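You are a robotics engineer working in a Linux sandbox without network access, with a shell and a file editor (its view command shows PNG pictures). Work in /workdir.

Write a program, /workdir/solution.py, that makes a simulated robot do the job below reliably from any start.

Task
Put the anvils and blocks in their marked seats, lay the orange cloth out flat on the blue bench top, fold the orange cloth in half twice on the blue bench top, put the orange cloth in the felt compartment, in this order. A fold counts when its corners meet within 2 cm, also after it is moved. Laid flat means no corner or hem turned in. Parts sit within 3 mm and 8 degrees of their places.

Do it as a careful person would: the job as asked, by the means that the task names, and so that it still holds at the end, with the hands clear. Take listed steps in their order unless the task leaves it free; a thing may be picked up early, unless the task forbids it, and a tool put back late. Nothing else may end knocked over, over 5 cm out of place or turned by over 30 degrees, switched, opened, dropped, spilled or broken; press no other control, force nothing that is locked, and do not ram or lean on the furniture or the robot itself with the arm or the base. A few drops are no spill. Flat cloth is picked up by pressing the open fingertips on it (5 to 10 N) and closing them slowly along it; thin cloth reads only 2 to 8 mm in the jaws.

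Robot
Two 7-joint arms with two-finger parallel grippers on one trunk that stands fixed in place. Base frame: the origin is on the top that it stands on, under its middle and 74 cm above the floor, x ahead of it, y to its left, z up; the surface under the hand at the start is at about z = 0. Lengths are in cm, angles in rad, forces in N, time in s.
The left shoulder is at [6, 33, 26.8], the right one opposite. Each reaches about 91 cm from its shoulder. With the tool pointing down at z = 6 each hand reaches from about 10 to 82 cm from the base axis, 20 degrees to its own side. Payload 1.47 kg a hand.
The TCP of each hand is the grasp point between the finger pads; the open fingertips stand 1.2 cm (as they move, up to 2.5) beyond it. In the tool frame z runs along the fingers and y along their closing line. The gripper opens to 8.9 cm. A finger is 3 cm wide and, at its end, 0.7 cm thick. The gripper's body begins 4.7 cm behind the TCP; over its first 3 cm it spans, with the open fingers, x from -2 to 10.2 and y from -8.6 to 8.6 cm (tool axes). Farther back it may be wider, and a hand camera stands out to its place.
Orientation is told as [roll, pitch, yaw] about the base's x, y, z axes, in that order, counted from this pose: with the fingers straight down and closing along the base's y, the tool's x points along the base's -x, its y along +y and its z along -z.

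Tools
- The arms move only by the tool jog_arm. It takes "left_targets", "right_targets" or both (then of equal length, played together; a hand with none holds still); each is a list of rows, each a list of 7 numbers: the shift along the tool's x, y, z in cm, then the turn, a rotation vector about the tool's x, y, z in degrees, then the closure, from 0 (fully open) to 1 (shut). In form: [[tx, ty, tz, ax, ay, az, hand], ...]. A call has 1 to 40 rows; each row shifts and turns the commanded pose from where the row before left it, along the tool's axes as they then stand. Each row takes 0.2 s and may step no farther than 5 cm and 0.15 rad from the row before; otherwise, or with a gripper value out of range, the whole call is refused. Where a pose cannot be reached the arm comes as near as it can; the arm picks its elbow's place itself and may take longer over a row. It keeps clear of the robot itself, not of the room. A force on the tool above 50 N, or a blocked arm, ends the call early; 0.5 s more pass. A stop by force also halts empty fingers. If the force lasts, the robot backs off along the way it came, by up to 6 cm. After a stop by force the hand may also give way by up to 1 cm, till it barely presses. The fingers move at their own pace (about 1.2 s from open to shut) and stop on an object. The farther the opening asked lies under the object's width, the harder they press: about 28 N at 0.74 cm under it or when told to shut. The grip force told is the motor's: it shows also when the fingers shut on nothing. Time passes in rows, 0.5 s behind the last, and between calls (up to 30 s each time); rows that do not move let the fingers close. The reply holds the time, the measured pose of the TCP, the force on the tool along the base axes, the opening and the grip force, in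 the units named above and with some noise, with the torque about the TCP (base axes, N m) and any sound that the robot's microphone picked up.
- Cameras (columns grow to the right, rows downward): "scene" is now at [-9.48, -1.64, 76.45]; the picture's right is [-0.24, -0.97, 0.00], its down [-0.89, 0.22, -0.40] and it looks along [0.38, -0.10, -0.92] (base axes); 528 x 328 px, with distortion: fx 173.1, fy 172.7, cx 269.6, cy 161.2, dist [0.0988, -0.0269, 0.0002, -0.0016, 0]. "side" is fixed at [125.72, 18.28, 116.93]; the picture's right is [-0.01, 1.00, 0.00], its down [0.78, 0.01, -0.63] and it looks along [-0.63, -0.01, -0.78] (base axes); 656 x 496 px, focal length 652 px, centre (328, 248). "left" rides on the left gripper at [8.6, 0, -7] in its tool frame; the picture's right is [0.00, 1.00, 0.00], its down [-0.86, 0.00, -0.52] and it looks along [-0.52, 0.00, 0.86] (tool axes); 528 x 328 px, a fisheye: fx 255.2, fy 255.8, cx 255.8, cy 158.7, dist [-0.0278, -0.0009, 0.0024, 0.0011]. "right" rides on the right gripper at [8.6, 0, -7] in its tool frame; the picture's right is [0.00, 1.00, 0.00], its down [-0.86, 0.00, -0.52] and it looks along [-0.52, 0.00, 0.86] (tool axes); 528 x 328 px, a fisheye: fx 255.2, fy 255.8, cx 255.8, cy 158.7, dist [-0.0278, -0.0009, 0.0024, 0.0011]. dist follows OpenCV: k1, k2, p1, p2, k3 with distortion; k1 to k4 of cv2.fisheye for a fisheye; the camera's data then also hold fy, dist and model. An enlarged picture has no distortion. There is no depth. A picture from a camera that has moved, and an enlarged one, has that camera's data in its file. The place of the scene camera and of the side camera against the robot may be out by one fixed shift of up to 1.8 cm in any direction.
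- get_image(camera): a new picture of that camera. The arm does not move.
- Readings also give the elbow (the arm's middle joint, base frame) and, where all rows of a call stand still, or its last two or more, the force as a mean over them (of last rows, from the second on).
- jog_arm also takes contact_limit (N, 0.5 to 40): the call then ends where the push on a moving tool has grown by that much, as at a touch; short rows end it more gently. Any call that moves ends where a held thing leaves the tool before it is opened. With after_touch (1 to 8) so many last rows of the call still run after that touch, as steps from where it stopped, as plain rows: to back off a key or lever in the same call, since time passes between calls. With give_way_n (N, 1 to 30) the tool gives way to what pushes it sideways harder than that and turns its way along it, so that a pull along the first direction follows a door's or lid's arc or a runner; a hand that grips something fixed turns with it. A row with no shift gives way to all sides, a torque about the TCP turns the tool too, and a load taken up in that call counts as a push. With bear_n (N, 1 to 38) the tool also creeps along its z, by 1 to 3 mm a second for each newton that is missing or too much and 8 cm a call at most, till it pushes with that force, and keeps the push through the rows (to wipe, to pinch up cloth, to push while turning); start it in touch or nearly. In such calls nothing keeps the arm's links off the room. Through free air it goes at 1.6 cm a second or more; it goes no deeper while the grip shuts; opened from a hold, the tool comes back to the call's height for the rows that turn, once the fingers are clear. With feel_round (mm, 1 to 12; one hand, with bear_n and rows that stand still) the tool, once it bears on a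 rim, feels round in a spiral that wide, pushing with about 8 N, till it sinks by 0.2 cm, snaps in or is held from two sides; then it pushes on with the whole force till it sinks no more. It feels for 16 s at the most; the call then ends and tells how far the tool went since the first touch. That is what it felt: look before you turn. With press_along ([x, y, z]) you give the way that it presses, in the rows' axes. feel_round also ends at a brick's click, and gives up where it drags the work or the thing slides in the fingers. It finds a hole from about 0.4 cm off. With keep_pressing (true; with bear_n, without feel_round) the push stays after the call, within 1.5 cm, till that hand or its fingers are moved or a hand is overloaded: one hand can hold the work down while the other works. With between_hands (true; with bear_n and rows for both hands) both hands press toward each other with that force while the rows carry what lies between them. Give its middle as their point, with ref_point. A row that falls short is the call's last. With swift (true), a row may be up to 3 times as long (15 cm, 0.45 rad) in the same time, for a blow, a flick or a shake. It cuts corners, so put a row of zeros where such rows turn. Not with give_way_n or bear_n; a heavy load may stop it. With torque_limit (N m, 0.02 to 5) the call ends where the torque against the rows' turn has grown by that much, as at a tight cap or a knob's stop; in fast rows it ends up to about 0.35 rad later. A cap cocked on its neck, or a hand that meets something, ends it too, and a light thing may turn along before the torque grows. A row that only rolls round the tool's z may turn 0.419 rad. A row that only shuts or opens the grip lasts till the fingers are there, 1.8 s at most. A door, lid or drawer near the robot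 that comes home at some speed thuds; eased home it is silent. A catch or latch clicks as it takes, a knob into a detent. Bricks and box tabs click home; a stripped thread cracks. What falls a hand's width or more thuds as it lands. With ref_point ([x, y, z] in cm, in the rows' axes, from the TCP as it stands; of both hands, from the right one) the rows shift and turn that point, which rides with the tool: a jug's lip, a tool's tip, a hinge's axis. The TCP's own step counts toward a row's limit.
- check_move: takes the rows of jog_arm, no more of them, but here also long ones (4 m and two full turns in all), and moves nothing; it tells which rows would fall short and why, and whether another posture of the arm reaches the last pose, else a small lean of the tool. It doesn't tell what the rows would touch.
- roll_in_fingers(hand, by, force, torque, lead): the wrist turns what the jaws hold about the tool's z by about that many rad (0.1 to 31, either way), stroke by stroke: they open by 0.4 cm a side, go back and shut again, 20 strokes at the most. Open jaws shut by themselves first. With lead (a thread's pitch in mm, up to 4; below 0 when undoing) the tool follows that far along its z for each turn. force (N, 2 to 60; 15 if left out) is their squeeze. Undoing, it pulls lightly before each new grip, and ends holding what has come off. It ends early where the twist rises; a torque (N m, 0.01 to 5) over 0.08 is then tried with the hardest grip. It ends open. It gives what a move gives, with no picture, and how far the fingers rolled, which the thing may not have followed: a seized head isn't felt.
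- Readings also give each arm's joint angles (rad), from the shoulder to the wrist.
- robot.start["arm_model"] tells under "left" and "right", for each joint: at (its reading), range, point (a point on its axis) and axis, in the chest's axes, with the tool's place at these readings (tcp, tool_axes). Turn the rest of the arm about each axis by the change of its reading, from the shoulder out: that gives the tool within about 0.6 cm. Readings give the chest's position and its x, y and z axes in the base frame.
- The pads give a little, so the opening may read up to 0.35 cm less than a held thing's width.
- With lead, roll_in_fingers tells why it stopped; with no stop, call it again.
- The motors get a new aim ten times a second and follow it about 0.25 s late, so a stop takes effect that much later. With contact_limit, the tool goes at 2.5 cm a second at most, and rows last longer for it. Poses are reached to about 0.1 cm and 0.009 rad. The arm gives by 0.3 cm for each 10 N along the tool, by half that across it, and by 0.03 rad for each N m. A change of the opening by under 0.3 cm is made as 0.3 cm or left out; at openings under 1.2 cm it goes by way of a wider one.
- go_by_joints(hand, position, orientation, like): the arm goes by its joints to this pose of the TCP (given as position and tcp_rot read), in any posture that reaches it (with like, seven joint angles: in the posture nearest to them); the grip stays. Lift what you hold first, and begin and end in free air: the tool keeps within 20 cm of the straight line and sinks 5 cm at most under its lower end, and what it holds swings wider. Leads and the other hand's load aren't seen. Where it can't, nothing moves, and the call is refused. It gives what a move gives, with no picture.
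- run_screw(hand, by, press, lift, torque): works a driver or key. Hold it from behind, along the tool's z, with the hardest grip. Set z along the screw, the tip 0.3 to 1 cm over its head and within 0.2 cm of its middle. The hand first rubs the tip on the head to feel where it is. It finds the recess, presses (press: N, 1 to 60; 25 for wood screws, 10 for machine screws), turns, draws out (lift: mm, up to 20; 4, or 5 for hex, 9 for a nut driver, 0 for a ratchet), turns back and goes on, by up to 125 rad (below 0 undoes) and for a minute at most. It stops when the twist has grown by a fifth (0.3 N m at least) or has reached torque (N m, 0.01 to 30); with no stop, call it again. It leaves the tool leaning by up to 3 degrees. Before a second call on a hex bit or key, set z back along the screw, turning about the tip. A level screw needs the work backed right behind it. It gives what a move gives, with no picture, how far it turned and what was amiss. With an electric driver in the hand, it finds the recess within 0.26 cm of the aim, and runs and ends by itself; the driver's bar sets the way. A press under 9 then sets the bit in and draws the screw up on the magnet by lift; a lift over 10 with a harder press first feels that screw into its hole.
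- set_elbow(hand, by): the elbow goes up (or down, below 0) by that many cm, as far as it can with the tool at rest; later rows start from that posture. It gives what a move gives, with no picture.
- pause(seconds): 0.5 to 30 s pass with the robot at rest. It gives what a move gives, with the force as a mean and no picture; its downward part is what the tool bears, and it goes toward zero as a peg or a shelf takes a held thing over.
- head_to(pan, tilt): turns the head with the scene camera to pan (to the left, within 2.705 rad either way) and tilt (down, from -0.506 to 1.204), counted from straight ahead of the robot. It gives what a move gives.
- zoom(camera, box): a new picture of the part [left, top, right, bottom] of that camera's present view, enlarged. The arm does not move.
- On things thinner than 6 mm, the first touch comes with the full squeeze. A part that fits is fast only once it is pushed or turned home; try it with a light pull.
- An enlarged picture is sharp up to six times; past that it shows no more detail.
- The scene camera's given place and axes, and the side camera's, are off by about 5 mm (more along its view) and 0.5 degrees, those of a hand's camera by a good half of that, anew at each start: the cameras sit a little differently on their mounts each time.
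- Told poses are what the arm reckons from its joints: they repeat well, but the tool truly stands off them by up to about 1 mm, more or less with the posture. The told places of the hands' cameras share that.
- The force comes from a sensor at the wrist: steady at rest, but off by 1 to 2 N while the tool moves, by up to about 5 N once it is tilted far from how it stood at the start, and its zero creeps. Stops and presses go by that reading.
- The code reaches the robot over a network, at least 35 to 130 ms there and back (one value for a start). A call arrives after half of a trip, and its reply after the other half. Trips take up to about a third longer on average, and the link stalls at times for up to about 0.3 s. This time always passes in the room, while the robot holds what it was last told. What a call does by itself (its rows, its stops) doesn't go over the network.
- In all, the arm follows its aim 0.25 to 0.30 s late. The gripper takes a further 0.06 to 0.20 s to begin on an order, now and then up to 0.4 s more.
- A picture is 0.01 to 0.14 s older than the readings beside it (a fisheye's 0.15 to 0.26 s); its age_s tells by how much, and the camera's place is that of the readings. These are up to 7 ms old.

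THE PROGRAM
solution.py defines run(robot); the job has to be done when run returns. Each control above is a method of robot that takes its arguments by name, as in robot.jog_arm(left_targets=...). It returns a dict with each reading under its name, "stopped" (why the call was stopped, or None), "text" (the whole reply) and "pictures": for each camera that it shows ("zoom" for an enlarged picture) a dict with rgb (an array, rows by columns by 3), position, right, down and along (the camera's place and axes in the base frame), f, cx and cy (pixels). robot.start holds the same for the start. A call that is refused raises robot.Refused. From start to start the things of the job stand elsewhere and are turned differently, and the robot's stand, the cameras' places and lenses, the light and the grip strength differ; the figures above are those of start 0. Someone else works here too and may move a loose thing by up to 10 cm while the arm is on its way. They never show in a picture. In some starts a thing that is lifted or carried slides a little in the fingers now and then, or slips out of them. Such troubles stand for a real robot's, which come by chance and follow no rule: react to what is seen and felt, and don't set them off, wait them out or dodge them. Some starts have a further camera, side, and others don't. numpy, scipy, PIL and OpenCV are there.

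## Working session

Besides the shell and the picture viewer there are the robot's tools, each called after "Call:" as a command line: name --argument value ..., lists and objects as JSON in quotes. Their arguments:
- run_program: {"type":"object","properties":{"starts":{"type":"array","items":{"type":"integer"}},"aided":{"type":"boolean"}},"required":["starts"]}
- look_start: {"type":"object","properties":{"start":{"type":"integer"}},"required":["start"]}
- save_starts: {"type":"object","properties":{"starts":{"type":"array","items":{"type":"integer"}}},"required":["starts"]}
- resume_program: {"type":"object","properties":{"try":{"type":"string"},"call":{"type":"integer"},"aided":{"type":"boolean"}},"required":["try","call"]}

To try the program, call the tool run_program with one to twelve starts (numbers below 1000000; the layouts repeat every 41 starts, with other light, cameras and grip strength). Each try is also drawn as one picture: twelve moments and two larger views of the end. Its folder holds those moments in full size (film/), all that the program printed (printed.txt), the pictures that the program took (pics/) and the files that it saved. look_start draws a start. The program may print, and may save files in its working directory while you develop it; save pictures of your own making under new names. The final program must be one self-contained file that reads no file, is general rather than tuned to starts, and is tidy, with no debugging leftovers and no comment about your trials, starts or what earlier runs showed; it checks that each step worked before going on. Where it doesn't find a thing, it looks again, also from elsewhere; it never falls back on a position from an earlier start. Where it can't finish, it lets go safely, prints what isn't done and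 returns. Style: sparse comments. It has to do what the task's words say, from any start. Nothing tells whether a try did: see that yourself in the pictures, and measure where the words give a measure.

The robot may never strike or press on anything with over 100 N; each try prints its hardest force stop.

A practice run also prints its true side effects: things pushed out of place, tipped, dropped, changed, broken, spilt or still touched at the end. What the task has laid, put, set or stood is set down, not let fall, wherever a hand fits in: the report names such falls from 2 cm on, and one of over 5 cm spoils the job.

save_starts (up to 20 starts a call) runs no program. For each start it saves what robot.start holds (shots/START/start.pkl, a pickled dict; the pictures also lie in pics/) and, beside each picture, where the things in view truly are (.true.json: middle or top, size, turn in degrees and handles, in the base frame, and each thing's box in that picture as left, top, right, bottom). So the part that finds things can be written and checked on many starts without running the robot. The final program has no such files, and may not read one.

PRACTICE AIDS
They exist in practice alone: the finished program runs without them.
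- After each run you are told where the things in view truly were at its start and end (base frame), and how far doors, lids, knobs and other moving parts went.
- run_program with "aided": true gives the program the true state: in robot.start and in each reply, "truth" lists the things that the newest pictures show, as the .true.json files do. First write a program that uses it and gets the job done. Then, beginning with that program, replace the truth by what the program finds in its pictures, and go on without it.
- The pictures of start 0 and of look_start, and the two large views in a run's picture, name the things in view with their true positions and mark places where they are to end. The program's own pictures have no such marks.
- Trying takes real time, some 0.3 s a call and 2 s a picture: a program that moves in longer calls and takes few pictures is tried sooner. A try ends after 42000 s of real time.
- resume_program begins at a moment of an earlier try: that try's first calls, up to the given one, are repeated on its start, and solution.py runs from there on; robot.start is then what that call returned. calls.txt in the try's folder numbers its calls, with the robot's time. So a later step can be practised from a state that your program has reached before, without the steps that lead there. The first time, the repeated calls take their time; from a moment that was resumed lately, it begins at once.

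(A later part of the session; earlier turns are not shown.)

```bash
cd /workdir; cat src/shapes.py; sed -n 1,120p src/survey.py
```

```text
class Solid:
    """A box, or a cylinder along its z, given by its half sizes."""

    def __init__(self, half, pose, round_=False):
        self.half, self.round = np.array(half, float), round_
        self.pose = pose if isinstance(pose, Pose) else Pose(pose)

    def placed(self, pose):
        return Solid(self.half, pose @ self.pose, self.round)

    def distance(self, points):
        q = (points - self.pose.p) @ self.pose.R
        if self.round:
            d = np.stack([norm(q[..., :2]), np.abs(q[..., 2])], -1) - self.half[1:]
        else:
            d = np.abs(q) - self.half
        return norm(np.maximum(d, 0)) + np.minimum(d.max(-1), 0)

    def hit(self, origin, rays, grow=0.0):
        """The multiple of each ray at which it enters, or infinity."""
        o, d, half = (origin - self.pose.p) @ self.pose.R, rays @ self.pose.R + 1e-12, self.half + grow
        near, far = (-np.sign(d) * half - o) / d, (np.sign(d) * half - o) / d
        near, far = near.max(-1), far.min(-1)
        if self.round:
            a, b = (d[..., :2] ** 2).sum(-1), d[..., :2] @ o[:2]
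            square = b * b - a * (o[:2] @ o[:2] - half[0] ** 2)
            root = np.sqrt(np.maximum(square, 0))
            near, far = np.maximum(near, (-b - root) / a), np.minimum(far, (-b + root) / a)
        return np.where((near < far) & (far > 0), near, np.inf)


def hidden(solids, eye, points, grow=-0.03):
    out = np.zeros(points.shape[:-1], bool)
    for solid in solids:
        out |= solid.hit(eye, points - eye, grow) < 1
    return out


def line_edge(a, b, face1=UP, face2=UP, spacing=0.25):
    """Edge samples, each with its point, tangent and the normals of the faces that meet there."""
    a, b = np.array(a, float), np.array(b, float)
    n = max(1, round(norm(b - a) / spacing))
    return np.array([[a + (b - a) * (i + 0.5) / n, unit(b - a), unit(face1), unit(face2)] for i in range(n)])


def ring_edge(middle, radius, cap, side=True):
    n = round(2 * np.pi * radius / 0.25)
    spokes = [level(a) for a in np.arange(n) * 2 * np.pi / n]
    return np.array([[middle + r * radius, np.cross(UP, r), UP * cap, r if side else UP * cap] for r in spokes])


def frame_edge(middle, half_x, half_y, spacing=0.25):
    corners = np.array(middle) + np.array([[-1, -1, 0], [1, -1, 0], [1, 1, 0], [-1, 1, 0]]) * [half_x, half_y, 0]
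    return np.vstack([line_edge(corners[i - 1], corners[i], spacing=spacing) for i in range(4)])


def prism_edge(profile, half_x):
    """Edges of an anticlockwise (y, z) profile drawn out along x."""
    points = np.array([[0, y, z] for y, z in profile], float)
    x = np.array([1.0, 0, 0])
    faces = np.cross(np.roll(points, -1, 0) - points, x)
    edges = []
    for i, p in enumerate(points):
        edges.append(line_edge(p - x * half_x, p + x * half_x, faces[i - 1], faces[i]))
        edges += [line_edge(points[i - 1] + s * half_x, p + s * half_x, faces[i - 1], s) for s in (x, -x)]
    return np.vstack(edges)


def cylinder(radius, low, high):
    return Solid([radius, radius, (high - low) / 2], UP * (high + low) / 2, True)


def tilts(spacing, limit=180):
    """Rotations that tip z over by up to limit degrees, evenly spread."""
    out = []
    for tilt in np.radians(np.arange(0, limit + 1, spacing)):
        n = max(1, round(360 * np.sin(tilt) / spacing))
        out += [turn(level(a) * tilt) for a in np.arange(n) * 2 * np.pi / n]
    return out


def spins(count, span=np.pi):
    return [turn(UP * a) for a in np.arange(count) * span / count]


class Shape:
    def __init__(self, solids, edges=()):
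        self.solids = solids
        rims = [ring_edge(s.pose.p + UP * cap * (s.half[2] - 0.04), s.half[0] - 0.04, cap)
                for s in solids if s.round for cap in (1, -1)]
        self.edges = np.vstack([*edges, *rims])
        self.points = self.edges[:, 0]
        self.foot = min(s.pose.p[2] - s.half[2] for s in solids)

    def placed(self, pose):
        return [s.placed(pose) for s in self.solids]

    def outline(self, eye):
        """Points and tangents of the edges that show from eye, all in the shape's own frame."""
        facing = np.einsum("nij,nj->ni", self.edges[:, 2:], unit(eye - self.points)).max(1) > 0.02
        points, tangents = [self.points[facing]], [self.edges[facing, 1]]
        for s in self.solids:
            if s.round and norm(eye[:2]) > 0.25 * norm(eye):
                along = np.outer(np.arange(0.2 - s.half[2], s.half[2] - 0.1, 0.22), UP)
                for sign in (1, -1):
                    flank = level(heading(eye) + sign * np.arccos(min(1, s.half[0] / norm(eye[:2]))))
                    points.append(s.pose.p + flank * s.half[0] + along)
                    tangents.append(np.tile(UP, (len(along), 1)))
        points, tangents = np.vstack(points), np.vstack(tangents)
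        shown = ~hidden(self.solids, eye, points, -0.07)
        return points[shown], tangents[shown]


FLAT_ANVIL = Shape([cylinder(2.0, 0.25, 1.75), cylinder(0.9, -1.75, 0.29)])
VEE_BODY = Shape([cylinder(1.7, -0.1, 1.1), cylinder(0.9, -2.1, -0.06)])
VEE_ANVIL = Shape(VEE_BODY.solids + [Solid([1.15, 0.22, 0.55], [0, y, 1.55]) for y in (0.93, -0.93)],
                  [prism_edge([(0, 1.1), (1.15, 1.1), (1.15, 2.1), (0.9, 2.1)], 1.15),
                   prism_edge([(0, 1.1), (-0.9, 2.1), (-1.15, 2.1), (-1.15, 1.1)], 1.15)])
BLOCK = Shape([Solid([1.6, 2.2, 0.9], [0, 0, 0])],
              [prism_edge([(-2.17, -0.87), (2.17, -0.87), (2.17, 0.88), (-2.17, 0.88)], 1.57)])
SHAPES = {"flat anvil": FLAT_ANVIL, "vee anvil": VEE_ANVIL, "steel block": BLOCK, "brass block": BLOCK}

# The case's frame: origin on the bench under its middle, x along the labels as they read, y toward the felt.
CASE_TOP = 4.2
FELT = np.array([0.0, 2.8, 1.8])
FELT_HALF = np.array([10.2, 10.0])
SEATS = {"flat anvil": [-8.0, -10.4, 3.95], "vee anvil": [-2.6, -10.4, 4.3],
         "steel block": [2.8, -10.15, 4.4], "brass block": [8.0, -10.15, 4.4]}
LABELS = np.array([[seat[0], -13.06, CASE_TOP] for seat in SEATS.values()])
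BOARD = Solid([13, 18, 0.6], [0, -3.4, 0.6])
STANDS = [Solid([1.6, 1.6, 1.1], [x, -18.15, 2.3]) for x in (-3.5, 9.5)]
CASE = Shape([BOARD, *STANDS, Solid([11, 3.2, 1.5], [0, -10.4, 2.7]), Solid([11, 0.4, 1.5], [0, 13.2, 2.7]),
              Solid([*FELT_HALF, 0.3], FELT - UP * 0.3), *[Solid([0.4, 10.4, 1.5], [x, 3.2, 2.7]) for x in (-10.6, 10.6)],
              *[Solid([1.35, 1.35, 0.25], [x, y, 1.45]) for x in (-10.4, 10.4) for y in (-13, 13)]],
             [*[frame_edge(label, 1.81, 0.47) for label in LABELS], frame_edge(UP * CASE_TOP, 10.96, 13.56, 1.0),
              frame_edge([0, 2.85, CASE_TOP], 10.32, 10.08, 0.7), frame_edge([0, -3.4, 1.2], 12.96, 17.97, 1.5)])
SEAT_ROW = Shape(CASE.solids, [*[frame_edge(label, 1.81, 0.47) for label in LABELS],
                               frame_edge([0, -10.4, CASE_TOP], 10.96, 3.16, 0.6),
                               *[frame_edge(at_height(seat, CASE_TOP), 1.78, 2.39) if SHAPES[name] is BLOCK else
                                 ring_edge(at_height(seat, CASE_TOP), 1.075, 1, False) for name, seat in SEATS.items()]])

ROBOT_FEET = [Solid([radius, radius, 13], [x, y, 13], True) for x, y, radius in ((0, 0, 7.5), (6, 33, 7), (6, -33, 7))]


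def gripper_solids(width):
    """The fingers, their links and the hand's body, in the tool frame."""
    tip, solids = tip_reach(width), []
    for side in (1, -1):
        solids += [Solid([1.55, 0.36, 1.0], [0, side * (width / 2 + 0.36), tip - 1.0]),
                   Solid([1.55, 0.6, 2.3], [0, side * (width / 2 + 0.6), tip - 3.9]),
                   Solid([1.7, 1.7, 2.0], [0, side * (width / 2 + 2.2), tip - 6.3])]
    return solids + [Solid([3.8, 5.5, 5.0], [0, 0, -12.5]), Solid([4.5, 4.5, 8.0], [0, 0, -22], True)]


def gripper_points(width):
    """Points on the skin of the hand and of its camera, in the tool frame."""
    grid = np.stack(np.meshgrid(*[np.linspace(-1, 1, 5)] * 3), -1).reshape(-1, 3)
    grid = grid[np.abs(grid).max(1) == 1]
    camera = [Solid([2.0, 2.5, 2.4], [8.4, 0, -7.8]), Solid([3.0, 2.5, 1.5], [6.0, 0, -11.0])]
    return np.vstack([s.pose(grid * s.half) for s in gripper_solids(width) + camera])


def gap(solids, points):
    """The least distance of the points from the solids and from the bench top."""
    low = points[points[:, 2] < max(9, points[:, 2].min() + 0.1)]
    return min([low[:, 2].min()] + [s.distance(low).min() for s in solids])


class Plan:
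    """A square grid over the bench, as seen from above."""

    def __init__(self, middle, half, cell):
        self.corner, self.cell = np.asarray(middle[:2], float) - half, cell
        xy = self.corner + pixel_grid([int(2 * half / cell) + 1] * 2) * cell
        self.points = np.dstack([xy, np.zeros(xy.shape[:2])])

    def cells(self, points):
        return (np.asarray(points)[..., :2] - self.corner) / self.cell

    def places(self, cells):
        return np.insert(self.corner + np.asarray(cells, float) * self.cell, 2, 0, -1)

    def paint(self, view, image, z=0.0):
        """The image laid on the level z, and which cells it covers."""
        points = self.points + UP * z
        seen = in_sight(view, points)
        return sample(image.astype(np.float32), view.project(points)) * seen, seen


def clearance(mask, cell):
    """How far each cell lies inside the mask; negative outside it."""
    return np.float32(ndimage.distance_transform_edt(mask) - ndimage.distance_transform_edt(~mask)) * cell


def is_orange(rgb):
    hue, saturation, value = colours(rgb)
    return ((hue < 42) | (hue > 345)) & (saturation > 0.3) & (value > 0.06)


class Bench:
    """The blue top as far as the views show it, with the case and the cloth on it but without the robot's feet."""

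    def __init__(self, views, case):
        self.plan = plan = Plan(case.p, 85, 0.5)
        top, seen = 0, 0
        for view in views:
            hue, saturation, _ = colours(view.rgb)
            blue = (hue > 185) & (hue < 245) & (saturation > 0.11)
            painted, covered = plan.paint(view, blue | (is_orange(view.rgb) & (saturation > 0.45)))
            weight = (view.f[0] / norm(plan.points - view.pose.p)) ** 2
            top, seen = top + painted * weight, seen + covered * weight
        board = BOARD.placed(case).distance(plan.points) < 2.5
        pieces = ndimage.label(ndimage.binary_opening((top > 0.5 * seen) | board, iterations=2))[0]
        top = pieces == np.bincount(pieces[board]).argmax()
        self.map = clearance(clearance(top, plan.cell) > -4, plan.cell) - 4

    def depth(self, points):
        return sample(self.map, self.plan.cells(points))


def part_evidence(view, case, bench):
    """The pixels that are grey, black or yellow, unlike the bench, the wood and the felt."""
    hue, saturation, value = colours(view.rgb)
    red, green, blue = np.moveaxis(blur(view.rgb, 0.8) + 6, -1, 0)
    warmth = (red - blue) / (red + blue)
    pixels = pixel_grid(view.size)
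    on_top = case.inv()(view.on_level(pixels, CASE_TOP))
    label = (np.abs(on_top[..., 1] - LABELS[0, 1]) < 0.65) & (np.abs(on_top[..., 0]) < 10.2)
    ground = view.on_level(pixels, 0)
    on_bench = bench.depth(ground) > 0.5
    if on_bench.mean() < 0.02:
        return np.zeros(view.rgb.shape, np.float32)
    cool, light = min(np.percentile(warmth[on_bench], 20), -0.12), np.median(value[on_bench])
    plain = green < 1.08 * np.maximum(red, blue)
    dark = plain & (value < 0.55 * light) & (np.abs(warmth) < 0.13)
    grey = plain & ~dark & (warmth > 0.4 * cool) & (warmth < 0.09)
    gold = np.minimum(red, green) - blue
    wood = (BOARD.placed(case).distance(ground) < 0.1) & (hue > 25) & (hue < 65)
    yellow = (hue > 34) & (hue < 70) & (gold > (1.4 * np.percentile(gold[wood], 80) if wood.sum() > 3000 else 60))
    fair = ~label & ~hidden([*view.fingers, *ROBOT_FEET], view.pose.p, ground[::2, ::2], 0.2).repeat(2, 0).repeat(2, 1)
    return np.dstack([grey * np.where(on_bench, 1, 0.3), dark, yellow]).astype(np.float32) * fair[..., None]


def edge_responses(view, middle, scale, half):
    """A patch round middle at scale pixels per cm: its axes, and how strongly edges of 8 directions show in it."""
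    sight = unit(middle - view.pose.p)
    right = unit(np.cross(view.pose.R[:, 1], sight))
    axes = np.array([right, np.cross(sight, right)])
    places = middle + (pixel_grid([2 * half + 1] * 2) - half) @ axes / scale
    shrink = view.f[0] / norm(middle - view.pose.p) / scale
    tone = sample(np.sqrt(blur(view.rgb, max(0.6, 0.5 * shrink)) + 8), view.project(places))
    gx, gy = (cv2.Scharr(tone, -1, *d) / 32 for d in ((1, 0), (0, 1)))
    xx, yy, xy = (gx * gx).sum(-1), (gy * gy).sum(-1), (gx * gy).sum(-1)
    strength, angle = np.sqrt(xx + yy), 0.5 * np.arctan2(2 * xy, xx - yy)
    across = np.dstack([np.cos(angle), np.sin(angle)]) * 1.5
    beside = [sample(strength, pixel_grid(strength.shape) + s * across) for s in (1, -1)]
    crest = np.clip((strength - 0.5 * (beside[0] + beside[1])) / 0.25, 0, 1) * (strength > np.maximum(*beside))
    maps = np.array([blur(cv2.dilate(np.float32(crest * np.cos(angle - k * np.pi / 8) ** 10), np.ones((2, 2))), 0.8)
                     for k in range(8)])
    return axes, (maps - 0.7 * blur(maps.mean(0), 3)) * in_sight(view, places)


def search_poses(views, shape, rotations, middle, span, screens, keep):
    """The best poses, among these rotations and shifts of up to span from middle."""
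    scale = 8.0
    reach = int(span * 1.8 * scale)
    half = reach + int(3.4 * scale)
    steps = np.arange(-span, span + 0.01, 0.16)
    shifts = np.stack(np.meshgrid(steps, steps, steps), -1).reshape(-1, 3)
    shifts = shifts[np.min([s.distance(middle + shifts) for s in screens] + [middle[2] + shifts[:, 2]], 0) > -0.5]
    patches = []
    for view in views:
        axes, maps = edge_responses(view, middle, scale, half)
        rays = middle + shifts - view.pose.p
        flat = (rays @ axes.T) * (norm(middle - view.pose.p) ** 2 / (rays @ (middle - view.pose.p)))[:, None]
        column, row = np.clip(np.round(flat * scale).astype(int) + reach, 0, 2 * reach).T
        windows = np.lib.stride_tricks.sliding_window_view(maps, (2 * reach + 1,) * 2, (1, 2))
        patches.append((view.pose.p, axes, windows, row * (2 * reach + 1) + column))
    results = []
    for R in rotations:
        total, count = np.zeros(len(shifts), np.float32), 0
        for eye, axes, windows, index in patches:
            points, tangents = shape.outline((eye - middle) @ R)
            rays = points @ R.T + middle - eye
            flat = (rays @ axes.T) * (norm(middle - eye) ** 2 / (rays @ (middle - eye)))[:, None]
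            column, row = (np.round(flat * scale).astype(int) + half - reach).T
```

```bash
cd /workdir; diff src/cloth_v3.txt src/cloth.py | head -120; for s in 3 6 10 11 5 8 9; do echo == $s; grep -A14 "ACT: f2" runs/025_start$s/log.txt | grep -E "closed|pinched|down" | cut -c1-220; done
```

```text
7c7
< V = dict(edge=True, strokes=2, pin=0.9, z=0.7)
---
> V = dict(edge=True, over=(1.4, 1.4))
133a134,137
>     def widen(self, by):
>         self.gape, self.depth = self.gape + by, self.depth + by
>         self.station[:3] -= by * level(self.station[3])
> 
257,258c261,265
<     def pinch(self, hold, layered=False):
<         """Press the open fingertips on the cloth and close them along it, so that it rises between them in a ridge."""
---
>     def pinch(self, hold, thickest=2.0):
>         """Press the open fingertips on the cloth and close them along it, so that it rises between them in a ridge.
> 
>         A ridge that stands across the jaws is let out and made again, of another size.
>         """
261,267c268,277
<         self.touch_down(hold, hold.gape, {h: rig.route(h, tool.shifted(UP * 3), 11) + [tool.shifted(UP * z) for z in (1.6, 0.8, 0.3, -0.08)]
<                                           for h, tool in tools.items()})
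<         closing = np.r_[np.linspace(hold.gape, 0, int(2 * hold.gape) + 1), 0, 0]
<         lifts = dict.fromkeys(tools, np.outer([0.4, 0.8, 1.3, 1.5, 1.5, 1.5, 1.0, 0.5, 0.2], UP))
<         self.knead(hold, closing, 9)
<         for stroke in range(3 * layered):
<             if self.gathered(hold, "right") and stroke >= V["strokes"] - 1:
---
>         routes = {h: rig.route(h, tool.shifted(UP * 3), 11) for h, tool in tools.items()}
>         for wider in (0, 1.1, -1.7, 1.1):
>             if wider:
>                 self.unpinch(hold, hold.gape)
>                 hold.widen(wider)
>                 routes = dict.fromkeys(tools, [])
>             self.touch_down(hold, hold.gape, {h: routes[h] + [hold.jaws(h, hold.gape).shifted(UP * z) for z in (1.6, 0.8, 0.3, -0.08)] for h in tools})
>             self.knead(hold, np.r_[np.linspace(hold.gape, 0, int(2 * hold.gape) + 1), 0, 0], 9)
>             debug("closed", hold.gape, [(rig.width(h), rig.force(h)[2]) for h in tools])
>             if max(map(rig.width, tools)) < thickest:
269,272d278
<             hold.step = 0.06 + 0.07 * stroke
<             self.knead(hold, [1.2, 1.2, 2] + [hold.gape] * 3, 9, {h: way[:6] for h, way in lifts.items()})
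<             self.touch_down(hold, hold.gape, {h: [hold.jaws(h, hold.gape).shifted(UP * z) for z in (0.8, 0.3, -0.08)] for h in tools})
<             self.knead(hold, closing, 9)
276c282
<         if min(rig.width(h) for h in tools) < 1.1 * LAYER:
---
>         if min(map(rig.width, tools)) < 1.1 * LAYER:
282,290d287
<     def gathered(self, hold, hand):
<         """Whether the jaws have shut and left no layer lying beyond the outer finger."""
<         mouth, outward = hold.mouth(hand, hold.station), level(hold.station[3])
<         view = self.rig.close_up(hand, mouth, 5)
<         spots = mouth + (pixel_grid([8, 12]) * 0.1 + [1.5, 0]) @ np.array([outward, self.rig.pose(hand).R[:, 0]])
<         left = sample(np.float32(cloth_mask(view, self.site)), view.project(spots)).mean()
<         debug("gathered", dict(keep=1, view=view, spots=spots), left, [(self.rig.width(h), self.rig.force(h)[2]) for h in HANDS], cloth_truth(self))
<         return left < 0.1 and self.rig.width(hand) < 0.72
< 
526,527c523,524
<     def free_end(self, hold, distance):
<         """The two corners that lie about that far before the pinches, or None if they are not lying straight."""
---
>     def free_end(self, hold, bluntest):
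>         """The two corners that lie before the pinches, or None if they are not lying straight."""
531,533c528,530
<             guess = at_height(hold.mouth(h, hold.station), 0) + outward * distance + sideways * FINGER_IN
<             corners[h], cut = self.free_corner(h, guess, outward * np.sign(distance), sideways)
<             if cut > 1.3 or norm(corners[h] - guess) > 4:
---
>             guess = at_height(hold.mouth(h, hold.station), 0) + outward * (self.TRAIN - hold.depth) + sideways * FINGER_IN
>             corner, cut = self.free_corner(h, guess, outward, sideways)
>             if cut > bluntest or norm(corner - guess) > 4:
535c532,533
<         return corners if abs(norm(corners["left"] - corners["right"]) - hold.span - 2 * FINGER_IN) < 1.6 else None
---
>             corners[h] = corner - 0.5 * max(cut - 0.4, 0) * (outward + sideways)
>         return corners if abs(norm(corners["left"] - corners["right"]) - hold.span - 2 * FINGER_IN) < 1.8 else None
537,538c535,536
<     def double_over(self, hold, short, height):
<         """Lay the free half down backward, then bring the held end forward over it, but for the last bit."""
---
>     def double_over(self, hold, layers):
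>         """Lay the free half down backward, then bring the held end forward and set it down on top."""
541,542c539,541
<             self.carry(hold, way_up + hold.descent, rest=3)
<             corners = self.free_end(hold, self.TRAIN - hold.depth)
---
>             self.carry(hold, way_up)
>             self.carry(hold, hold.descent, 3, rest=3)
>             corners = self.free_end(hold, 1 + 0.3 * layers)
549,552c548,556
<         hem, outward = sum(corners.values()) / 2, unit(np.cross(corners["left"] - corners["right"], UP)) * hold.side
<         left = hold.depth + short
<         self.carry(hold, [hold.at(hem - outward * by, z, outward) for by, z in ((left + 7, 11), (left + 1.5, 4.5), (left, height))], 2.2)
<         self.trail, self.last_seen = outward, hem - outward * CLOTH_SIDE / 4
---
>         hem, line = sum(corners.values()) / 2, unit(corners["left"] - corners["right"])
>         if layers == 2:
>             hem = corners["right"] + line * (hold.span / 2 + FINGER_IN)
>         outward, left = np.cross(line, UP) * hold.side, hold.depth - V["over"][layers - 1]
>         self.carry(hold, [hold.at(hem - outward * by, z, outward) for by, z in ((left + 6.5, 10.5), (left + 1.5, 4.5), (left, 2.1))], 2.2)
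>         self.trail, self.last_seen, hold.ground = outward, hem - outward * CLOTH_SIDE / 4, (layers - 1) * 2 * LAYER
>         self.land(hold)
>         self.unpinch(hold, hold.gape + 0.2)
>         debug("open corner", self, corners["right"], outward)
556,559c560,561
<         self.pinch(hold)
<         self.double_over(hold, -1.4, 2.0)
<         self.land(hold)
<         self.unpinch(hold, hold.gape + 0.2)
---
>         self.pinch(hold, 0.6)
>         self.double_over(hold, 1)
568,581d569
<     def sweep_off(self, hold):
<         """Open the leading fingers and brush forward with the others, which turns the pinched hem out."""
<         forward, start = -level(hold.station[3]), hold.station
<         way = [(0, width, V["pin"]) for width in (0, 0, 1.2, 2.6, 4, 5.4)] + [(by, 5.4, V["z"]) for by in (0, 0.5, 1.3, 2.1, 2.9, 3.7, 4.5, 5.3, 6)] + [(6.3, 5.4, 2), (6.3, 5.4, 5)]
<         rows = {}
<         for h in hold.hands:
<             poses = []
<             for by, width, z in way:
== 3
[250 2157] down: {'left': (([-1.8,  0.2,  8.9]), ([ 0.11, -0.03,  0.03])), 'right': (([-0.6, -0.6,  5.6]), ([-0.01,  0.01,  0.01]))} [np.float64(0.1), np.float64(0.4)]
[255 2221] pinched: [0.2, 0.2] [0.0, 0.0]
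== 6
[117 1015] down: {'left': (([-1.4,  0. ,  8.3]), ([-0.01,  0.11,  0.01])), 'right': (([-0.1, -0.6,  3.2]), ([-0.04, -0.01, -0.01]))} [np.float64(0.0), np.float64(0.0)]
[121 1082] pinched: [0.31, 0.21] [0.0, 0.0]
== 10
[246 2223] down: {'left': (([0.1, 1.4, 5. ]), ([ 0.25, -0.03,  0.01])), 'right': (([-0.3, -0.6,  6.6]), ([-0.09,  0.07,  0.  ]))} [np.float64(-0.2), np.float64(0.1)]
[253 2317] down: {'left': (([0.7, 0.5, 3.3]), ([ 0.18,  0.04, -0.01])), 'right': (([ 0.1, -0.2,  3.6]), ([-0.06,  0.01, -0.01]))} [np.float64(-0.1), np.float64(0.3)]
[257 2402] pinched: [0.43, 0.29] [0.0, 0.0]
== 11
[266 2405] down: {'left': (([-1.5,  0.9,  8.2]), ([ 0.12, -0.03,  0.03])), 'right': (([-0.1, -1.2,  6.7]), ([-0.03, -0.02,  0.  ]))} [np.float64(0.1), np.float64(0.2)]
[273 2494] down: {'left': (([-0.9,  0.8,  6. ]), ([-0.15, -0.02, -0.02])), 'right': (([-0.1, -0.2,  5. ]), ([-0.04,  0.01, -0.  ]))} [np.float64(0.3), np.float64(0.1)]
[279 2575] down: {'left': (([-0.8,  0.4,  3.7]), ([-0.03, -0.02,  0.01])), 'right': (([-0.1, -0.3,  3.9]), ([-0.05,  0.03, -0.01]))} [np.float64(0.2), np.float64(0.1)]
== 5
== 8
== 9
```

View /workdir/start0/pics/000_side.png

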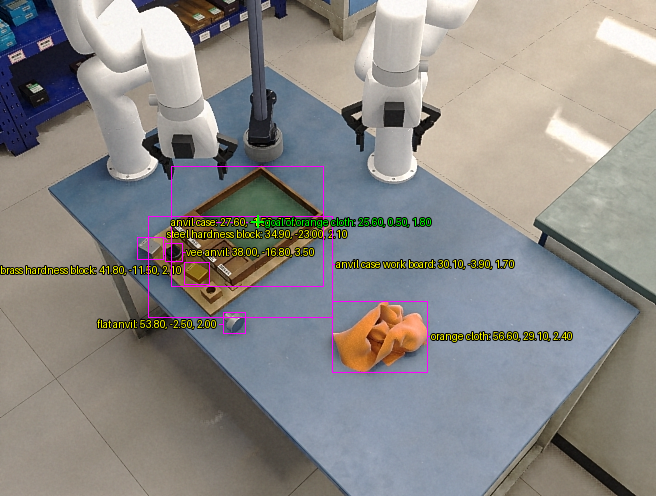

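```bash
cd /workdir; cat mock5.py mock.py; sed -n 575,615p src/cloth_v3.txt; python -c "
import pickle
s=pickle.load(open('shots/7/start.pkl','rb'))
import pprint; pprint.pprint(s['arm_model']['right'],width=200)"
```

```text
"""dry run of the cloth code: kinematics only, scripted outlines"""
import os,pickle,sys
os.makedirs('/tmp/mock',exist_ok=True); os.chdir('/tmp/mock')
exec(compile(open('/workdir/solution.py').read(),'/workdir/solution.py','exec'))
CASEP=Pose([27.635,-1.495,0],turn(UP*np.pi/4))
SCRIPT=[[(30,-8),(45,-6),(48,8),(34,8)],[(26,-8),(48,-4),(50,18),(27,21)],[(17,17),(33,-8),(50,16)],[(18,-13),(48,-13),(47,14),(44,16),(18,17.5)],[(18,-13),(48.7,-13),(48.7,17.7),(18,17.7)],[(16.8,-5.8),(47.5,-5.8),(47.5,9.5),(16.8,9.5)],[(18,-5),(33,-5),(33,10),(18,10)],[(-7.5,-4.5),(7.5,-4.5),(7.5,10.5),(-7.5,10.5)]]
TW=[]
class Mock:
    class Refused(Exception): pass
    def __init__(s):
        s.start=pickle.load(open('/workdir/shots/%s/start.pkl'%(sys.argv[1] if len(sys.argv)>1 else 0),'rb')); s.s=dict(s.start); s.stage=5; s.closed=False; s.r=Rig(s)
    def jog_arm(s,left_targets=None,right_targets=None,**o):
        for h,rows in (('left',left_targets),('right',right_targets)):
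            if rows is None: continue
            assert 1<=len(rows)<=40
            s.r.state=s.s; P=s.r.pose(h)
            for r in rows:
                assert norm(np.array(r[:3]))<=5 and norm(np.radians(r[3:6]))<=(.15 if norm(np.array(r[:5]))>1e-6 else .419) and 0<=r[6]<=1,r
                P=P@Pose(r[:3],turn(np.radians(r[3:6])))
                w=s.r.wrist_turn(h,P); TW.append(round(float(w),1)) if h=="left" else 0
            s.s[h+'_position']=P.p.tolist(); s.s[h+'_tcp_rot']=Rotation.from_matrix(P.R@TOOL_DOWN).as_euler('xyz').tolist()
            s.s[h+'_width']=max([.2,.2,.2,.2,.2,.42,.8,.8][min(s.stage,7)],(1-r[6])*8.9); s.s[h+'_joint angles']=[0]*6+[w*SIDE[h]]
            s.low=min(getattr(s,'low',9),min((1-r[6])*8.9 for r in rows)); s.s[h+'_ft_force']=[0,0,max(0,(tip_reach(s.s[h+'_width'])-P.p[2]+.1)/.03)]
            n=len(rows)
        c=rows[-1][6]==1 if rows else left_targets[-1][6]==1
        if s.closed and not c: s.stage=6
        if s.stage>8: raise OutOfTime()
        s.closed=c; s.s['time']+=n*.2+.7
        s.s.update(stopped=None,text=''); return dict(s.s)
    def check_move(s,**k): return dict(text='every row is in reach')
    def get_image(s,camera):
        s.r.state=s.s; P=s.r.pose(camera); p=dict(s.start['pictures'][camera])
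        R=P.R@np.array([[0,1,0],[-.856,0,-.517],[-.517,0,.856]]).T
        p.update(position=P(CAMERA_AT),right=R[:,0],down=R[:,1],along=R[:,2]); return dict(pictures={camera:p})
    def zoom(s,camera,box):
        p=s.get_image(camera)['pictures'][camera]; k=528/(box[2]-box[0])*.9
        p.update(model=None,f=p['f']*k,fy=p['f']*k,cx=(p['cx']-(box[0]+box[2])/2)*k+264,cy=(p['cy']-(box[1]+box[3])/2)*k+264,rgb=np.full((528,528,3),(90,120,170),np.uint8))
        q=View(p).project(CASEP([(u,v,0) for u,v in SCRIPT[min(s.stage,7)]]))
        cv2.fillPoly(p['rgb'],[np.clip(q,-5e3,5e3).astype(np.int32)],(220,130,30)); return dict(pictures=dict(zoom=p))
def fake_site(self,rig):
    self.rig=rig; self.case=CASEP; self.views=[]; b=self.bench=Bench.__new__(Bench); b.plan=Plan(CASEP.p,85,.5)
    q=CASEP.inv()(b.plan.points); b.map=clearance((abs(q[...,0]-15.1)<60)&(abs(q[...,1]-9.1)<35.5),.5)
Site.__init__=fake_site
Seating.__init__=lambda *a:None; Seating.run=lambda *a:None
Folding.free_corner=lambda s,h,g,*a:(g,0)
truth=lambda *a:dict(own_corners=np.zeros((4,3)),top_z=0)
peek=lambda *a:None
fold_error=lambda *a:(0,3)
_gi=Mock.get_image
Mock.get_image=lambda s,camera:dict(pictures=dict(side=0)) if camera=="side" else _gi(s,camera)
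run(Mock())
print(*[l[:900 if 'CRASH' in l else 150] for l in open('log.txt') if ' jog:' not in l and 'peek' not in l and 'ed: {' not in l and 'down:' not in l][-60:],sep='')
print(TW[::6])
"""dry run of the cloth code: kinematics only, scripted outlines"""
import os,pickle,sys
os.makedirs('/tmp/mock',exist_ok=True); os.chdir('/tmp/mock')
exec(compile(open('/workdir/solution.py').read(),'/workdir/solution.py','exec'))
CASEP=Pose([27.635,-1.495,0],turn(UP*np.pi/4))
SCRIPT=[[(30,-8),(45,-6),(48,8),(34,8)],[(26,-8),(48,-4),(50,18),(27,21)],[(17,17),(33,-8),(50,16)],[(18,-13),(48,-13),(47,14),(44,16),(18,17.5)],[(18,-13),(48.7,-13),(48.7,17.7),(18,17.7)],[(16.8,-5.8),(47.5,-5.8),(47.5,9.5),(16.8,9.5)],[(18,-5),(33,-5),(33,10),(18,10)],[(-7.5,-4.5),(7.5,-4.5),(7.5,10.5),(-7.5,10.5)]]
class Mock:
    class Refused(Exception): pass
    def __init__(s):
        s.start=pickle.load(open('/workdir/shots/%s/start.pkl'%(sys.argv[1] if len(sys.argv)>1 else 0),'rb')); s.s=dict(s.start); s.stage=0; s.closed=False; s.r=Rig(s)
    def jog_arm(s,left_targets=None,right_targets=None,**o):
        for h,rows in (('left',left_targets),('right',right_targets)):
            if rows is None: continue
            assert 1<=len(rows)<=40
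            s.r.state=s.s; P=s.r.pose(h)
            for r in rows:
                assert norm(np.array(r[:3]))<=5 and norm(np.radians(r[3:6]))<=(.15 if norm(np.array(r[:5]))>1e-6 else .419) and 0<=r[6]<=1,r
                P=P@Pose(r[:3],turn(np.radians(r[3:6])))
                w=s.r.wrist_turn(h,P)
            s.s[h+'_position']=P.p.tolist(); s.s[h+'_tcp_rot']=Rotation.from_matrix(P.R@TOOL_DOWN).as_euler('xyz').tolist()
            s.s[h+'_width']=max([.2,.2,.2,.2,.2,.42,.8,.8][min(s.stage,7)],(1-r[6])*8.9); s.s[h+'_joint angles']=[0]*6+[w*SIDE[h]]
            s.low=min(getattr(s,'low',9),min((1-r[6])*8.9 for r in rows)); s.s[h+'_ft_force']=[0,0,max(0,(tip_reach(s.s[h+'_width'])-P.p[2]+.1)/.03)]
            n=len(rows)
        c=rows[-1][6]==1 if rows else left_targets[-1][6]==1
        if s.closed and not c and not (s.stage==5 and len(rows or left_targets)==6): s.stage+=1
        if s.stage>8: raise OutOfTime()
        s.closed=c; s.s['time']+=n*.2+.7
        s.s.update(stopped=None,text=''); return dict(s.s)
    def check_move(s,**k): return dict(text='every row is in reach')
    def get_image(s,camera):
        s.r.state=s.s; P=s.r.pose(camera); p=dict(s.start['pictures'][camera])
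        R=P.R@np.array([[0,1,0],[-.856,0,-.517],[-.517,0,.856]]).T
        p.update(position=P(CAMERA_AT),right=R[:,0],down=R[:,1],along=R[:,2]); return dict(pictures={camera:p})
    def zoom(s,camera,box):
        p=s.get_image(camera)['pictures'][camera]; k=528/(box[2]-box[0])*.9
        p.update(model=None,f=p['f']*k,fy=p['f']*k,cx=(p['cx']-(box[0]+box[2])/2)*k+264,cy=(p['cy']-(box[1]+box[3])/2)*k+264,rgb=np.full((528,528,3),(90,120,170),np.uint8))
        q=View(p).project(CASEP([(u,v,0) for u,v in SCRIPT[min(s.stage,7)]]))
        cv2.fillPoly(p['rgb'],[np.clip(q,-5e3,5e3).astype(np.int32)],(220,130,30)); return dict(pictures=dict(zoom=p))
def fake_site(self,rig):
    self.rig=rig; self.case=CASEP; self.views=[]; b=self.bench=Bench.__new__(Bench); b.plan=Plan(CASEP.p,85,.5)
    q=CASEP.inv()(b.plan.points); b.map=clearance((abs(q[...,0]-15.1)<60)&(abs(q[...,1]-9.1)<35.5),.5)
Site.__init__=fake_site
Seating.__init__=lambda *a:None; Seating.run=lambda *a:None
Folding.free_corner=lambda s,h,g,*a:(g,0)
peek=lambda *a:None
run(Mock())
print(*[l[:900 if 'CRASH' in l else 150] for l in open('log.txt') if ' jog:' not in l and 'peek' not in l and 'ed: {' not in l and 'down:' not in l][-60:],sep='')
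            for by, width, z in way:
                tip = at_height(hold.mouth(h, start) + forward * by, z)
                axes = tool_axes(start[3] + hold.yaws[h], lean_to_reach(self.rig.shoulder[h], tip + forward * width / 2))
                poses.append(tips_at(tip + axes[:, 1] * np.sign(axes[:, 1] @ forward) * width / 2, axes, width))
            rows[h], self.rig.opening[h] = self.rig.rows(self.rig.pose(h), poses, [width for _, width, _ in way]), way[-1][1]
        self.rig.jog(rows)

    def second_fold(self, outline):
        """Lift the strip's near end, draw the rest within reach and turn the end over onto the far one."""
        debug("ACT", "f2")
        side = max(outline.sides, key=lambda side: outline.facing(*side) @ -self.along)
        hold = Hold(self.rig, {h: self.side_pinch(outline, side, -SIDE[h] * 6.05, 3.9 + ON_HEM) for h in HANDS}, (1, -1), 3.9)
        hold.rise = [hold.at(hold.station[:3] - 3 * self.along, 7), hold.at(self.place(-22, 2), 13, -self.along)]
        if not hold.feasible(self.obstacles):
            raise Trouble("the folded cloth is out of reach")
        self.pinch(hold, layered=True)
        self.trail = None
        self.carry(hold, hold.rise, 2.2, rest=2)
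        corners = self.free_end(hold, -21)
        if not corners:
            self.follow(hold, glide([hold.station, hold.at(self.place(-5, 2), 10), hold.at(self.place(5, 2), 1.5)]))
            raise Trouble("the cloth's free end would not lie straight")
        hem, outward = sum(corners.values()) / 2, unit(np.cross(corners["left"] - corners["right"], UP)) * hold.side
        self.carry(hold, [hold.at(hem + outward * (hold.depth + by), z, outward) for by, z in ((11, 12), (5, 9), (1, 4.5), (-0.5, 1.2))], 1.8)
        self.sweep_off(hold)
        self.trail, self.last_seen = -outward, hem + outward * CLOTH_SIDE / 4
        debug("open corner", self, corners["right"], outward)
        return self.checked(self.look(14, 0.5), CLOTH_SIDE / 2)

    def spine_holds(self, outline, step):
        """Take the packet by its closed edge, turn that toward the case and draw it over the wall onto the felt."""
        side = min(outline.sides, key=lambda side: outline.facing(*side) @ self.trail)
        felt, middle = self.site.case(FELT), outline.at(outline.corners).mean(0)
        for camera in (1, -1):
            hold = Hold(self.rig, {"left": self.side_pinch(outline, side, 0, 3.8 + BESIDE_HEM)}, [camera], 3.8, step=step)
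            lead, spin = norm(hold.station[:3] - middle), wrap(heading(-self.along) - hold.station[3])
            for s in np.linspace(0, 1, 7):
                outward = level(hold.station[3] + spin * s)
                hold.rise.append(hold.at(middle + (felt + 25 * self.along - middle) * s + outward * lead, 1.2, outward))
            hold.descent = [hold.at(felt + self.along * by, z, -self.along) for by, z in ((16, 7.5), (3, 7), (-lead - 1.5, FELT[2] + 0.8))]
            yield hold
{'at': [0.74368, -0.21939, -0.06545, 1.96821, -0.01414, 1.39207, -2.4569],
 'axis': [[0.0, 0.0, 1.0], [-0.677, 0.736, 0.0], [-0.1602, -0.1474, 0.976], [-0.6286, 0.7776, 0.0142], [0.7637, 0.6207, -0.1774], [-0.6306, 0.7761, 0.0003], [0.0001, 0.0004, -1.0]],
 'point': [[6.0, -33.0, 0.0], [6.0, -33.0, 0.0], [1.31, -37.32, 28.6], [5.3, -34.11, 29.74], [32.6, -12.07, 31.29], [32.6, -12.07, 31.29], [38.5, -7.27, 21.59]],
 'range': [[-3.05433, 3.05433], [-2.02458, 2.05949], [-3.05433, 3.05433], [-0.05236, 3.15905], [-3.05433, 3.05433], [-1.65806, 3.10669], [-3.05433, 3.05433]],
 'slides': [False, False, False, False, False, False, False],
 'tcp': [38.5, -7.27, 6.61],
 'tool_axes': [[-1.0, 0.0023, -0.0001], [0.0023, 1.0, 0.0004], [0.0001, 0.0004, -1.0]]}
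```

```bash
cd /workdir; cut -c1-330 runs/028_start7/log.txt | head -70
```

```text
[154 2] brink: -26.63982 [33.11  0.07  0.  ]
[158 25] jog: {'left': ([45.44, 26.13, 38.01]), 'right': ([ 43.92, -11.72,  21.02])}  
[158 30] look: #1 490.05 [[15.4, 30.8, 15.4, 31.4], [0.2, 0.2, 0.4, 0.3], [1.7, 1.7, 1.7, 1.7]] ([[47.5, -5.3, 0.2], [16.9, -5.7, 0.2], [16.4, -6.8, 0.1], [47.8, -5.8, 0.1]], 1.9, 0.5)
[158 30] ACT: f2
[165 79] jog: {'left': ([36.91, 18.46,  1.97]), 'right': ([45.97, 10.57,  2.04])}  
[165 79] down: {'left': (([-0.4,  0.8,  6.7]), ([ 0.07,  0.06, -0.  ])), 'right': (([-0.3, -0.3,  4.5]), ([-0.18, -0.02,  0.01]))} [np.float64(0.0), np.float64(0.4)]
[169 159] jog: {'left': ([39.42, 21.02,  2.63]), 'right': ([48.47, 13.32,  2.72])}  
[169 159] closed: 7.20 [(0.63, np.float64(10.7)), (0.63, np.float64(8.6))]
[172 199] jog: {'left': ([36.92, 18.48,  5.89]), 'right': ([45.86, 10.45,  5.63])}  
[174 218] jog: {'left': ([37.29, 18.99,  1.59]), 'right': ([46.27, 11.02,  1.68])}  
[174 218] down: {'left': (([-0.8,  0.3,  6.9]), ([0.19, 0.02, 0.01])), 'right': (([-0.5, -0.5,  4.6]), ([-0.04,  0.03,  0.01]))} [np.float64(0.0), np.float64(0.3)]
[178 301] jog: {'left': ([40.21, 21.99,  2.66]), 'right': ([49.1 , 14.16,  2.73])}  
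[178 301] closed: 8.30 [(0.84, np.float64(10.1)), (1.07, np.float64(7.1))]
[181 345] jog: {'left': ([37.18, 19.01,  5.47]), 'right': ([46.16, 10.94,  5.16])}  
[183 361] jog: {'left': ([36.76, 18.34,  2.12]), 'right': ([45.59, 10.33,  2.21])}  
[183 361] down: {'left': (([-1. ,  0.3,  6.9]), ([0.13, 0.05, 0.02])), 'right': (([ 0. , -0.4,  3.4]), ([-0.12,  0.03, -0.01]))} [np.float64(-0.2), np.float64(0.1)]
[187 426] jog: {'left': ([39.03, 20.67,  2.62]), 'right': ([47.88, 12.87,  2.75])}  
[187 426] closed: 6.60 [(0.27, np.float64(7.8)), (1.15, np.float64(9.2))]
[190 460] jog: {'left': ([36.65, 18.3 ,  5.94]), 'right': ([45.49, 10.24,  5.86])}  
[192 475] jog: {'left': ([37.15, 18.77,  1.78]), 'right': ([45.97, 10.77,  1.86])}  
[192 475] down: {'left': (([-0.5,  0. ,  5.4]), ([0.15, 0.08, 0.02])), 'right': (([-0.4, -0.6,  4.8]), ([-0.01,  0.04,  0.  ]))} [np.float64(-0.4), np.float64(0.3)]
[196 539] jog: {'left': ([39.88, 21.55,  2.63]), 'right': ([48.63, 13.66,  2.76])}  
[196 539] closed: 7.70 [(0.27, np.float64(9.8)), (1.2, np.float64(8.9))]
[198 565] jog: {'left': ([39.77, 21.61,  3.9 ]), 'right': ([48.54, 13.55,  3.87])}  
[198 565] pinched: [0.32, 0.36] [0.0, 0.0]
[201 613] jog: {'left': ([33.95, 16.5 , 26.56]), 'right': ([42.53,  8.03, 26.57])}  
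[201 616] peek: #2 [0.32, 0.36] ([[18.7, -5.7, 0.5], [16.1, -5.2, 23.0], [16.2, -5.8, 21.9], [16.8, -5.8, 0.7]], 27.0, 0.06)
[205 682] jog: {'left': ([48.46, 30.99, 14.42]), 'right': ([56.59, 22.18, 14.32])}  
[205 686] peek: #3 [0.32, 0.36] ([[22.8, -6.7, 0.1], [36.9, -5.2, 10.6], [37.4, -5.8, 9.6], [21.9, -5.8, 0.3]], 14.9, 0.27)
[205 689] corner: #4 left [21.37  9.21  0.  ] 0.74 -0.56 0.72 ([[22.8, -6.7, 0.1], [36.9, -5.2, 10.6], [37.4, -5.8, 9.6], [21.9, -5.8, 0.3]], 14.9, 0.27)
[205 700] corner: #5 right [21.96 -6.91  0.  ] 0.15 1.29 1.23 ([[22.8, -6.7, 0.1], [36.9, -5.2, 10.6], [37.4, -5.8, 9.6], [21.9, -5.8, 0.3]], 14.9, 0.27)
[208 751] jog: {'left': ([42.64, 24.54,  4.49]), 'right': ([51.5 , 16.49,  4.56])}  
[208 755] peek: #6 [0.32, 0.36] ([[22.8, -6.7, 0.1], [28.4, -5.7, 1.0], [28.4, -6.1, 0.3], [21.9, -5.8, 0.2]], 5.0, 0.25)
[210 790] jog: {'left': ([42.97, 24.83,  2.73]), 'right': ([52.14, 17.08,  3.06])}  
[210 790] down: {'left': (([ 0.7, -0.7,  1.8]), ([ 0.03,  0.03, -0.  ])), 'right': (([ 0.1, -0.1,  6.1]), ([-0.06,  0.05,  0.01]))} [np.float64(-0.1), np.float64(0.2)]
[213 831] jog: {'left': ([40.36, 21.97,  5.67]), 'right': ([49.3 , 13.97,  5.85])}  
[213 832] hand: #7 ([[22.5, -7.2, 0.1], [23.5, -6.6, 0.3], [26.7, -6.5, 0.5], [21.4, -6.4, 0.3]], 2.0, 0.26) ('ERR', 5.24)
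[218 844] jog: {'left': ([46.  , 22.21, 28.31]), 'right': ([ 44.11, -11.76,  21.01])}  
[218 846] look: #8 249.60 [[14.6, 15.9, 15.6, 15.4], [0.2, 0.8, 0.4, 0.2], [1.7, 2.1, 1.8, 1.7]] ([[22.5, -7.2, 0.1], [23.5, -6.6, 0.3], [26.7, -6.5, 0.5], [21.4, -6.4, 0.3]], 2.0, 0.26)
[218 846] FOLDED: ('ERR', 5.24)
[222 867] jog: {'left': ([46.78, 20.54,  2.15])}  
[222 867] down: {'left': (([0.5, 0.1, 0.7]), ([ 0.06,  0.06, -0.  ]))} [np.float64(-0.3)]
[228 932] jog: {'left': ([45.35, 20.36,  2.15])}  
[228 932] turned: [ 0.5 -0.1  0.2]
[229 940] jog: {'left': ([45.36, 20.45,  6.11])}  
[235 954] jog: {'left': ([43.97, 21.99, 28.4 ]), 'right': ([ 43.95, -12.04,  21.  ])}  
[235 956] look: #9 248.28 [[15.5, 15.5, 15.3, 15.4], [0.1, 0.3, 0.9, 0.4], [1.8, 1.6, 1.7, 2.1]] ([[33.9, 11.6, 0.1], [33.0, 10.9, 0.3], [29.6, 10.6, 0.5], [34.8, 10.8, 0.3]], 2.1, 0.27)
[235 956] FOLDED: ('ERR', 5.17)
[235 956] ACT: st
[243 980] jog: {'left': ([41.69, 14.73,  2.55])}  
[243 980] down: {'left': (([ 0.7, -0.2,  1. ]), ([-0.03, -0.08, -0.  ]))} [np.float64(-0.3)]
[246 1013] jog: {'left': ([42.92, 16.1 ,  2.58])}  
[246 1013] closed: 3.80 [(1.07, np.float64(9.6))]
[247 1030] jog: {'left': ([42.73, 16.29,  3.84])}  
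[247 1030] pinched: [1.05] [0.09]
[247 1032] hand: #10 ([[35.5, 11.2, 0.1], [34.3, 10.6, 0.3], [31.3, 10.5, 0.5], [36.5, 10.4, 0.2]], 3.0, 0.25)
[249 1050] jog: {'left': ([40.16, 15.18,  3.6 ])}  
[249 1053] peek: #11 [1.07] ([[34.7, 10.2, 0.1], [33.1, 9.8, 0.3], [30.4, 10.2, 0.5], [35.5, 9.3, 0.2]], 2.7, 0.26)
[254 1095] jog: {'left': ([21.5 , -3.47,  5.09])}  
[254 1097] peek: #12 [1.07] ([[9.0, 9.7, 1.9], [6.3, 9.9, 2.0], [5.3, 9.9, 2.1], [9.6, 9.0, 2.1]], 4.2, 0.26)
[257 1114] jog: {'left': ([21.58, -3.43,  8.14])}  
[263 1129] jog: {'left': ([24.12,  2.03, 28.35]), 'right': ([ 35.51, -20.4 ,  21.07])}  
[263 1132] look: #13 248.43 [[14.6, 15.6, 14.9, 16.3], [0.2, 0.6, 0.2, 0.7], [2.0, 1.8, 1.7, 2.0]] ([[9.0, 9.7, 1.9], [6.3, 9.9, 2.0], [5.3, 9.9, 2.0], [9.6, 9.0, 2.1]], 4.2, 0.26)
[263 1132] FOLDED: ('ERR', 4.33)
[263 1132] STOWED: [9.7 8.6 1.8] ('ERR', 4.33)
```

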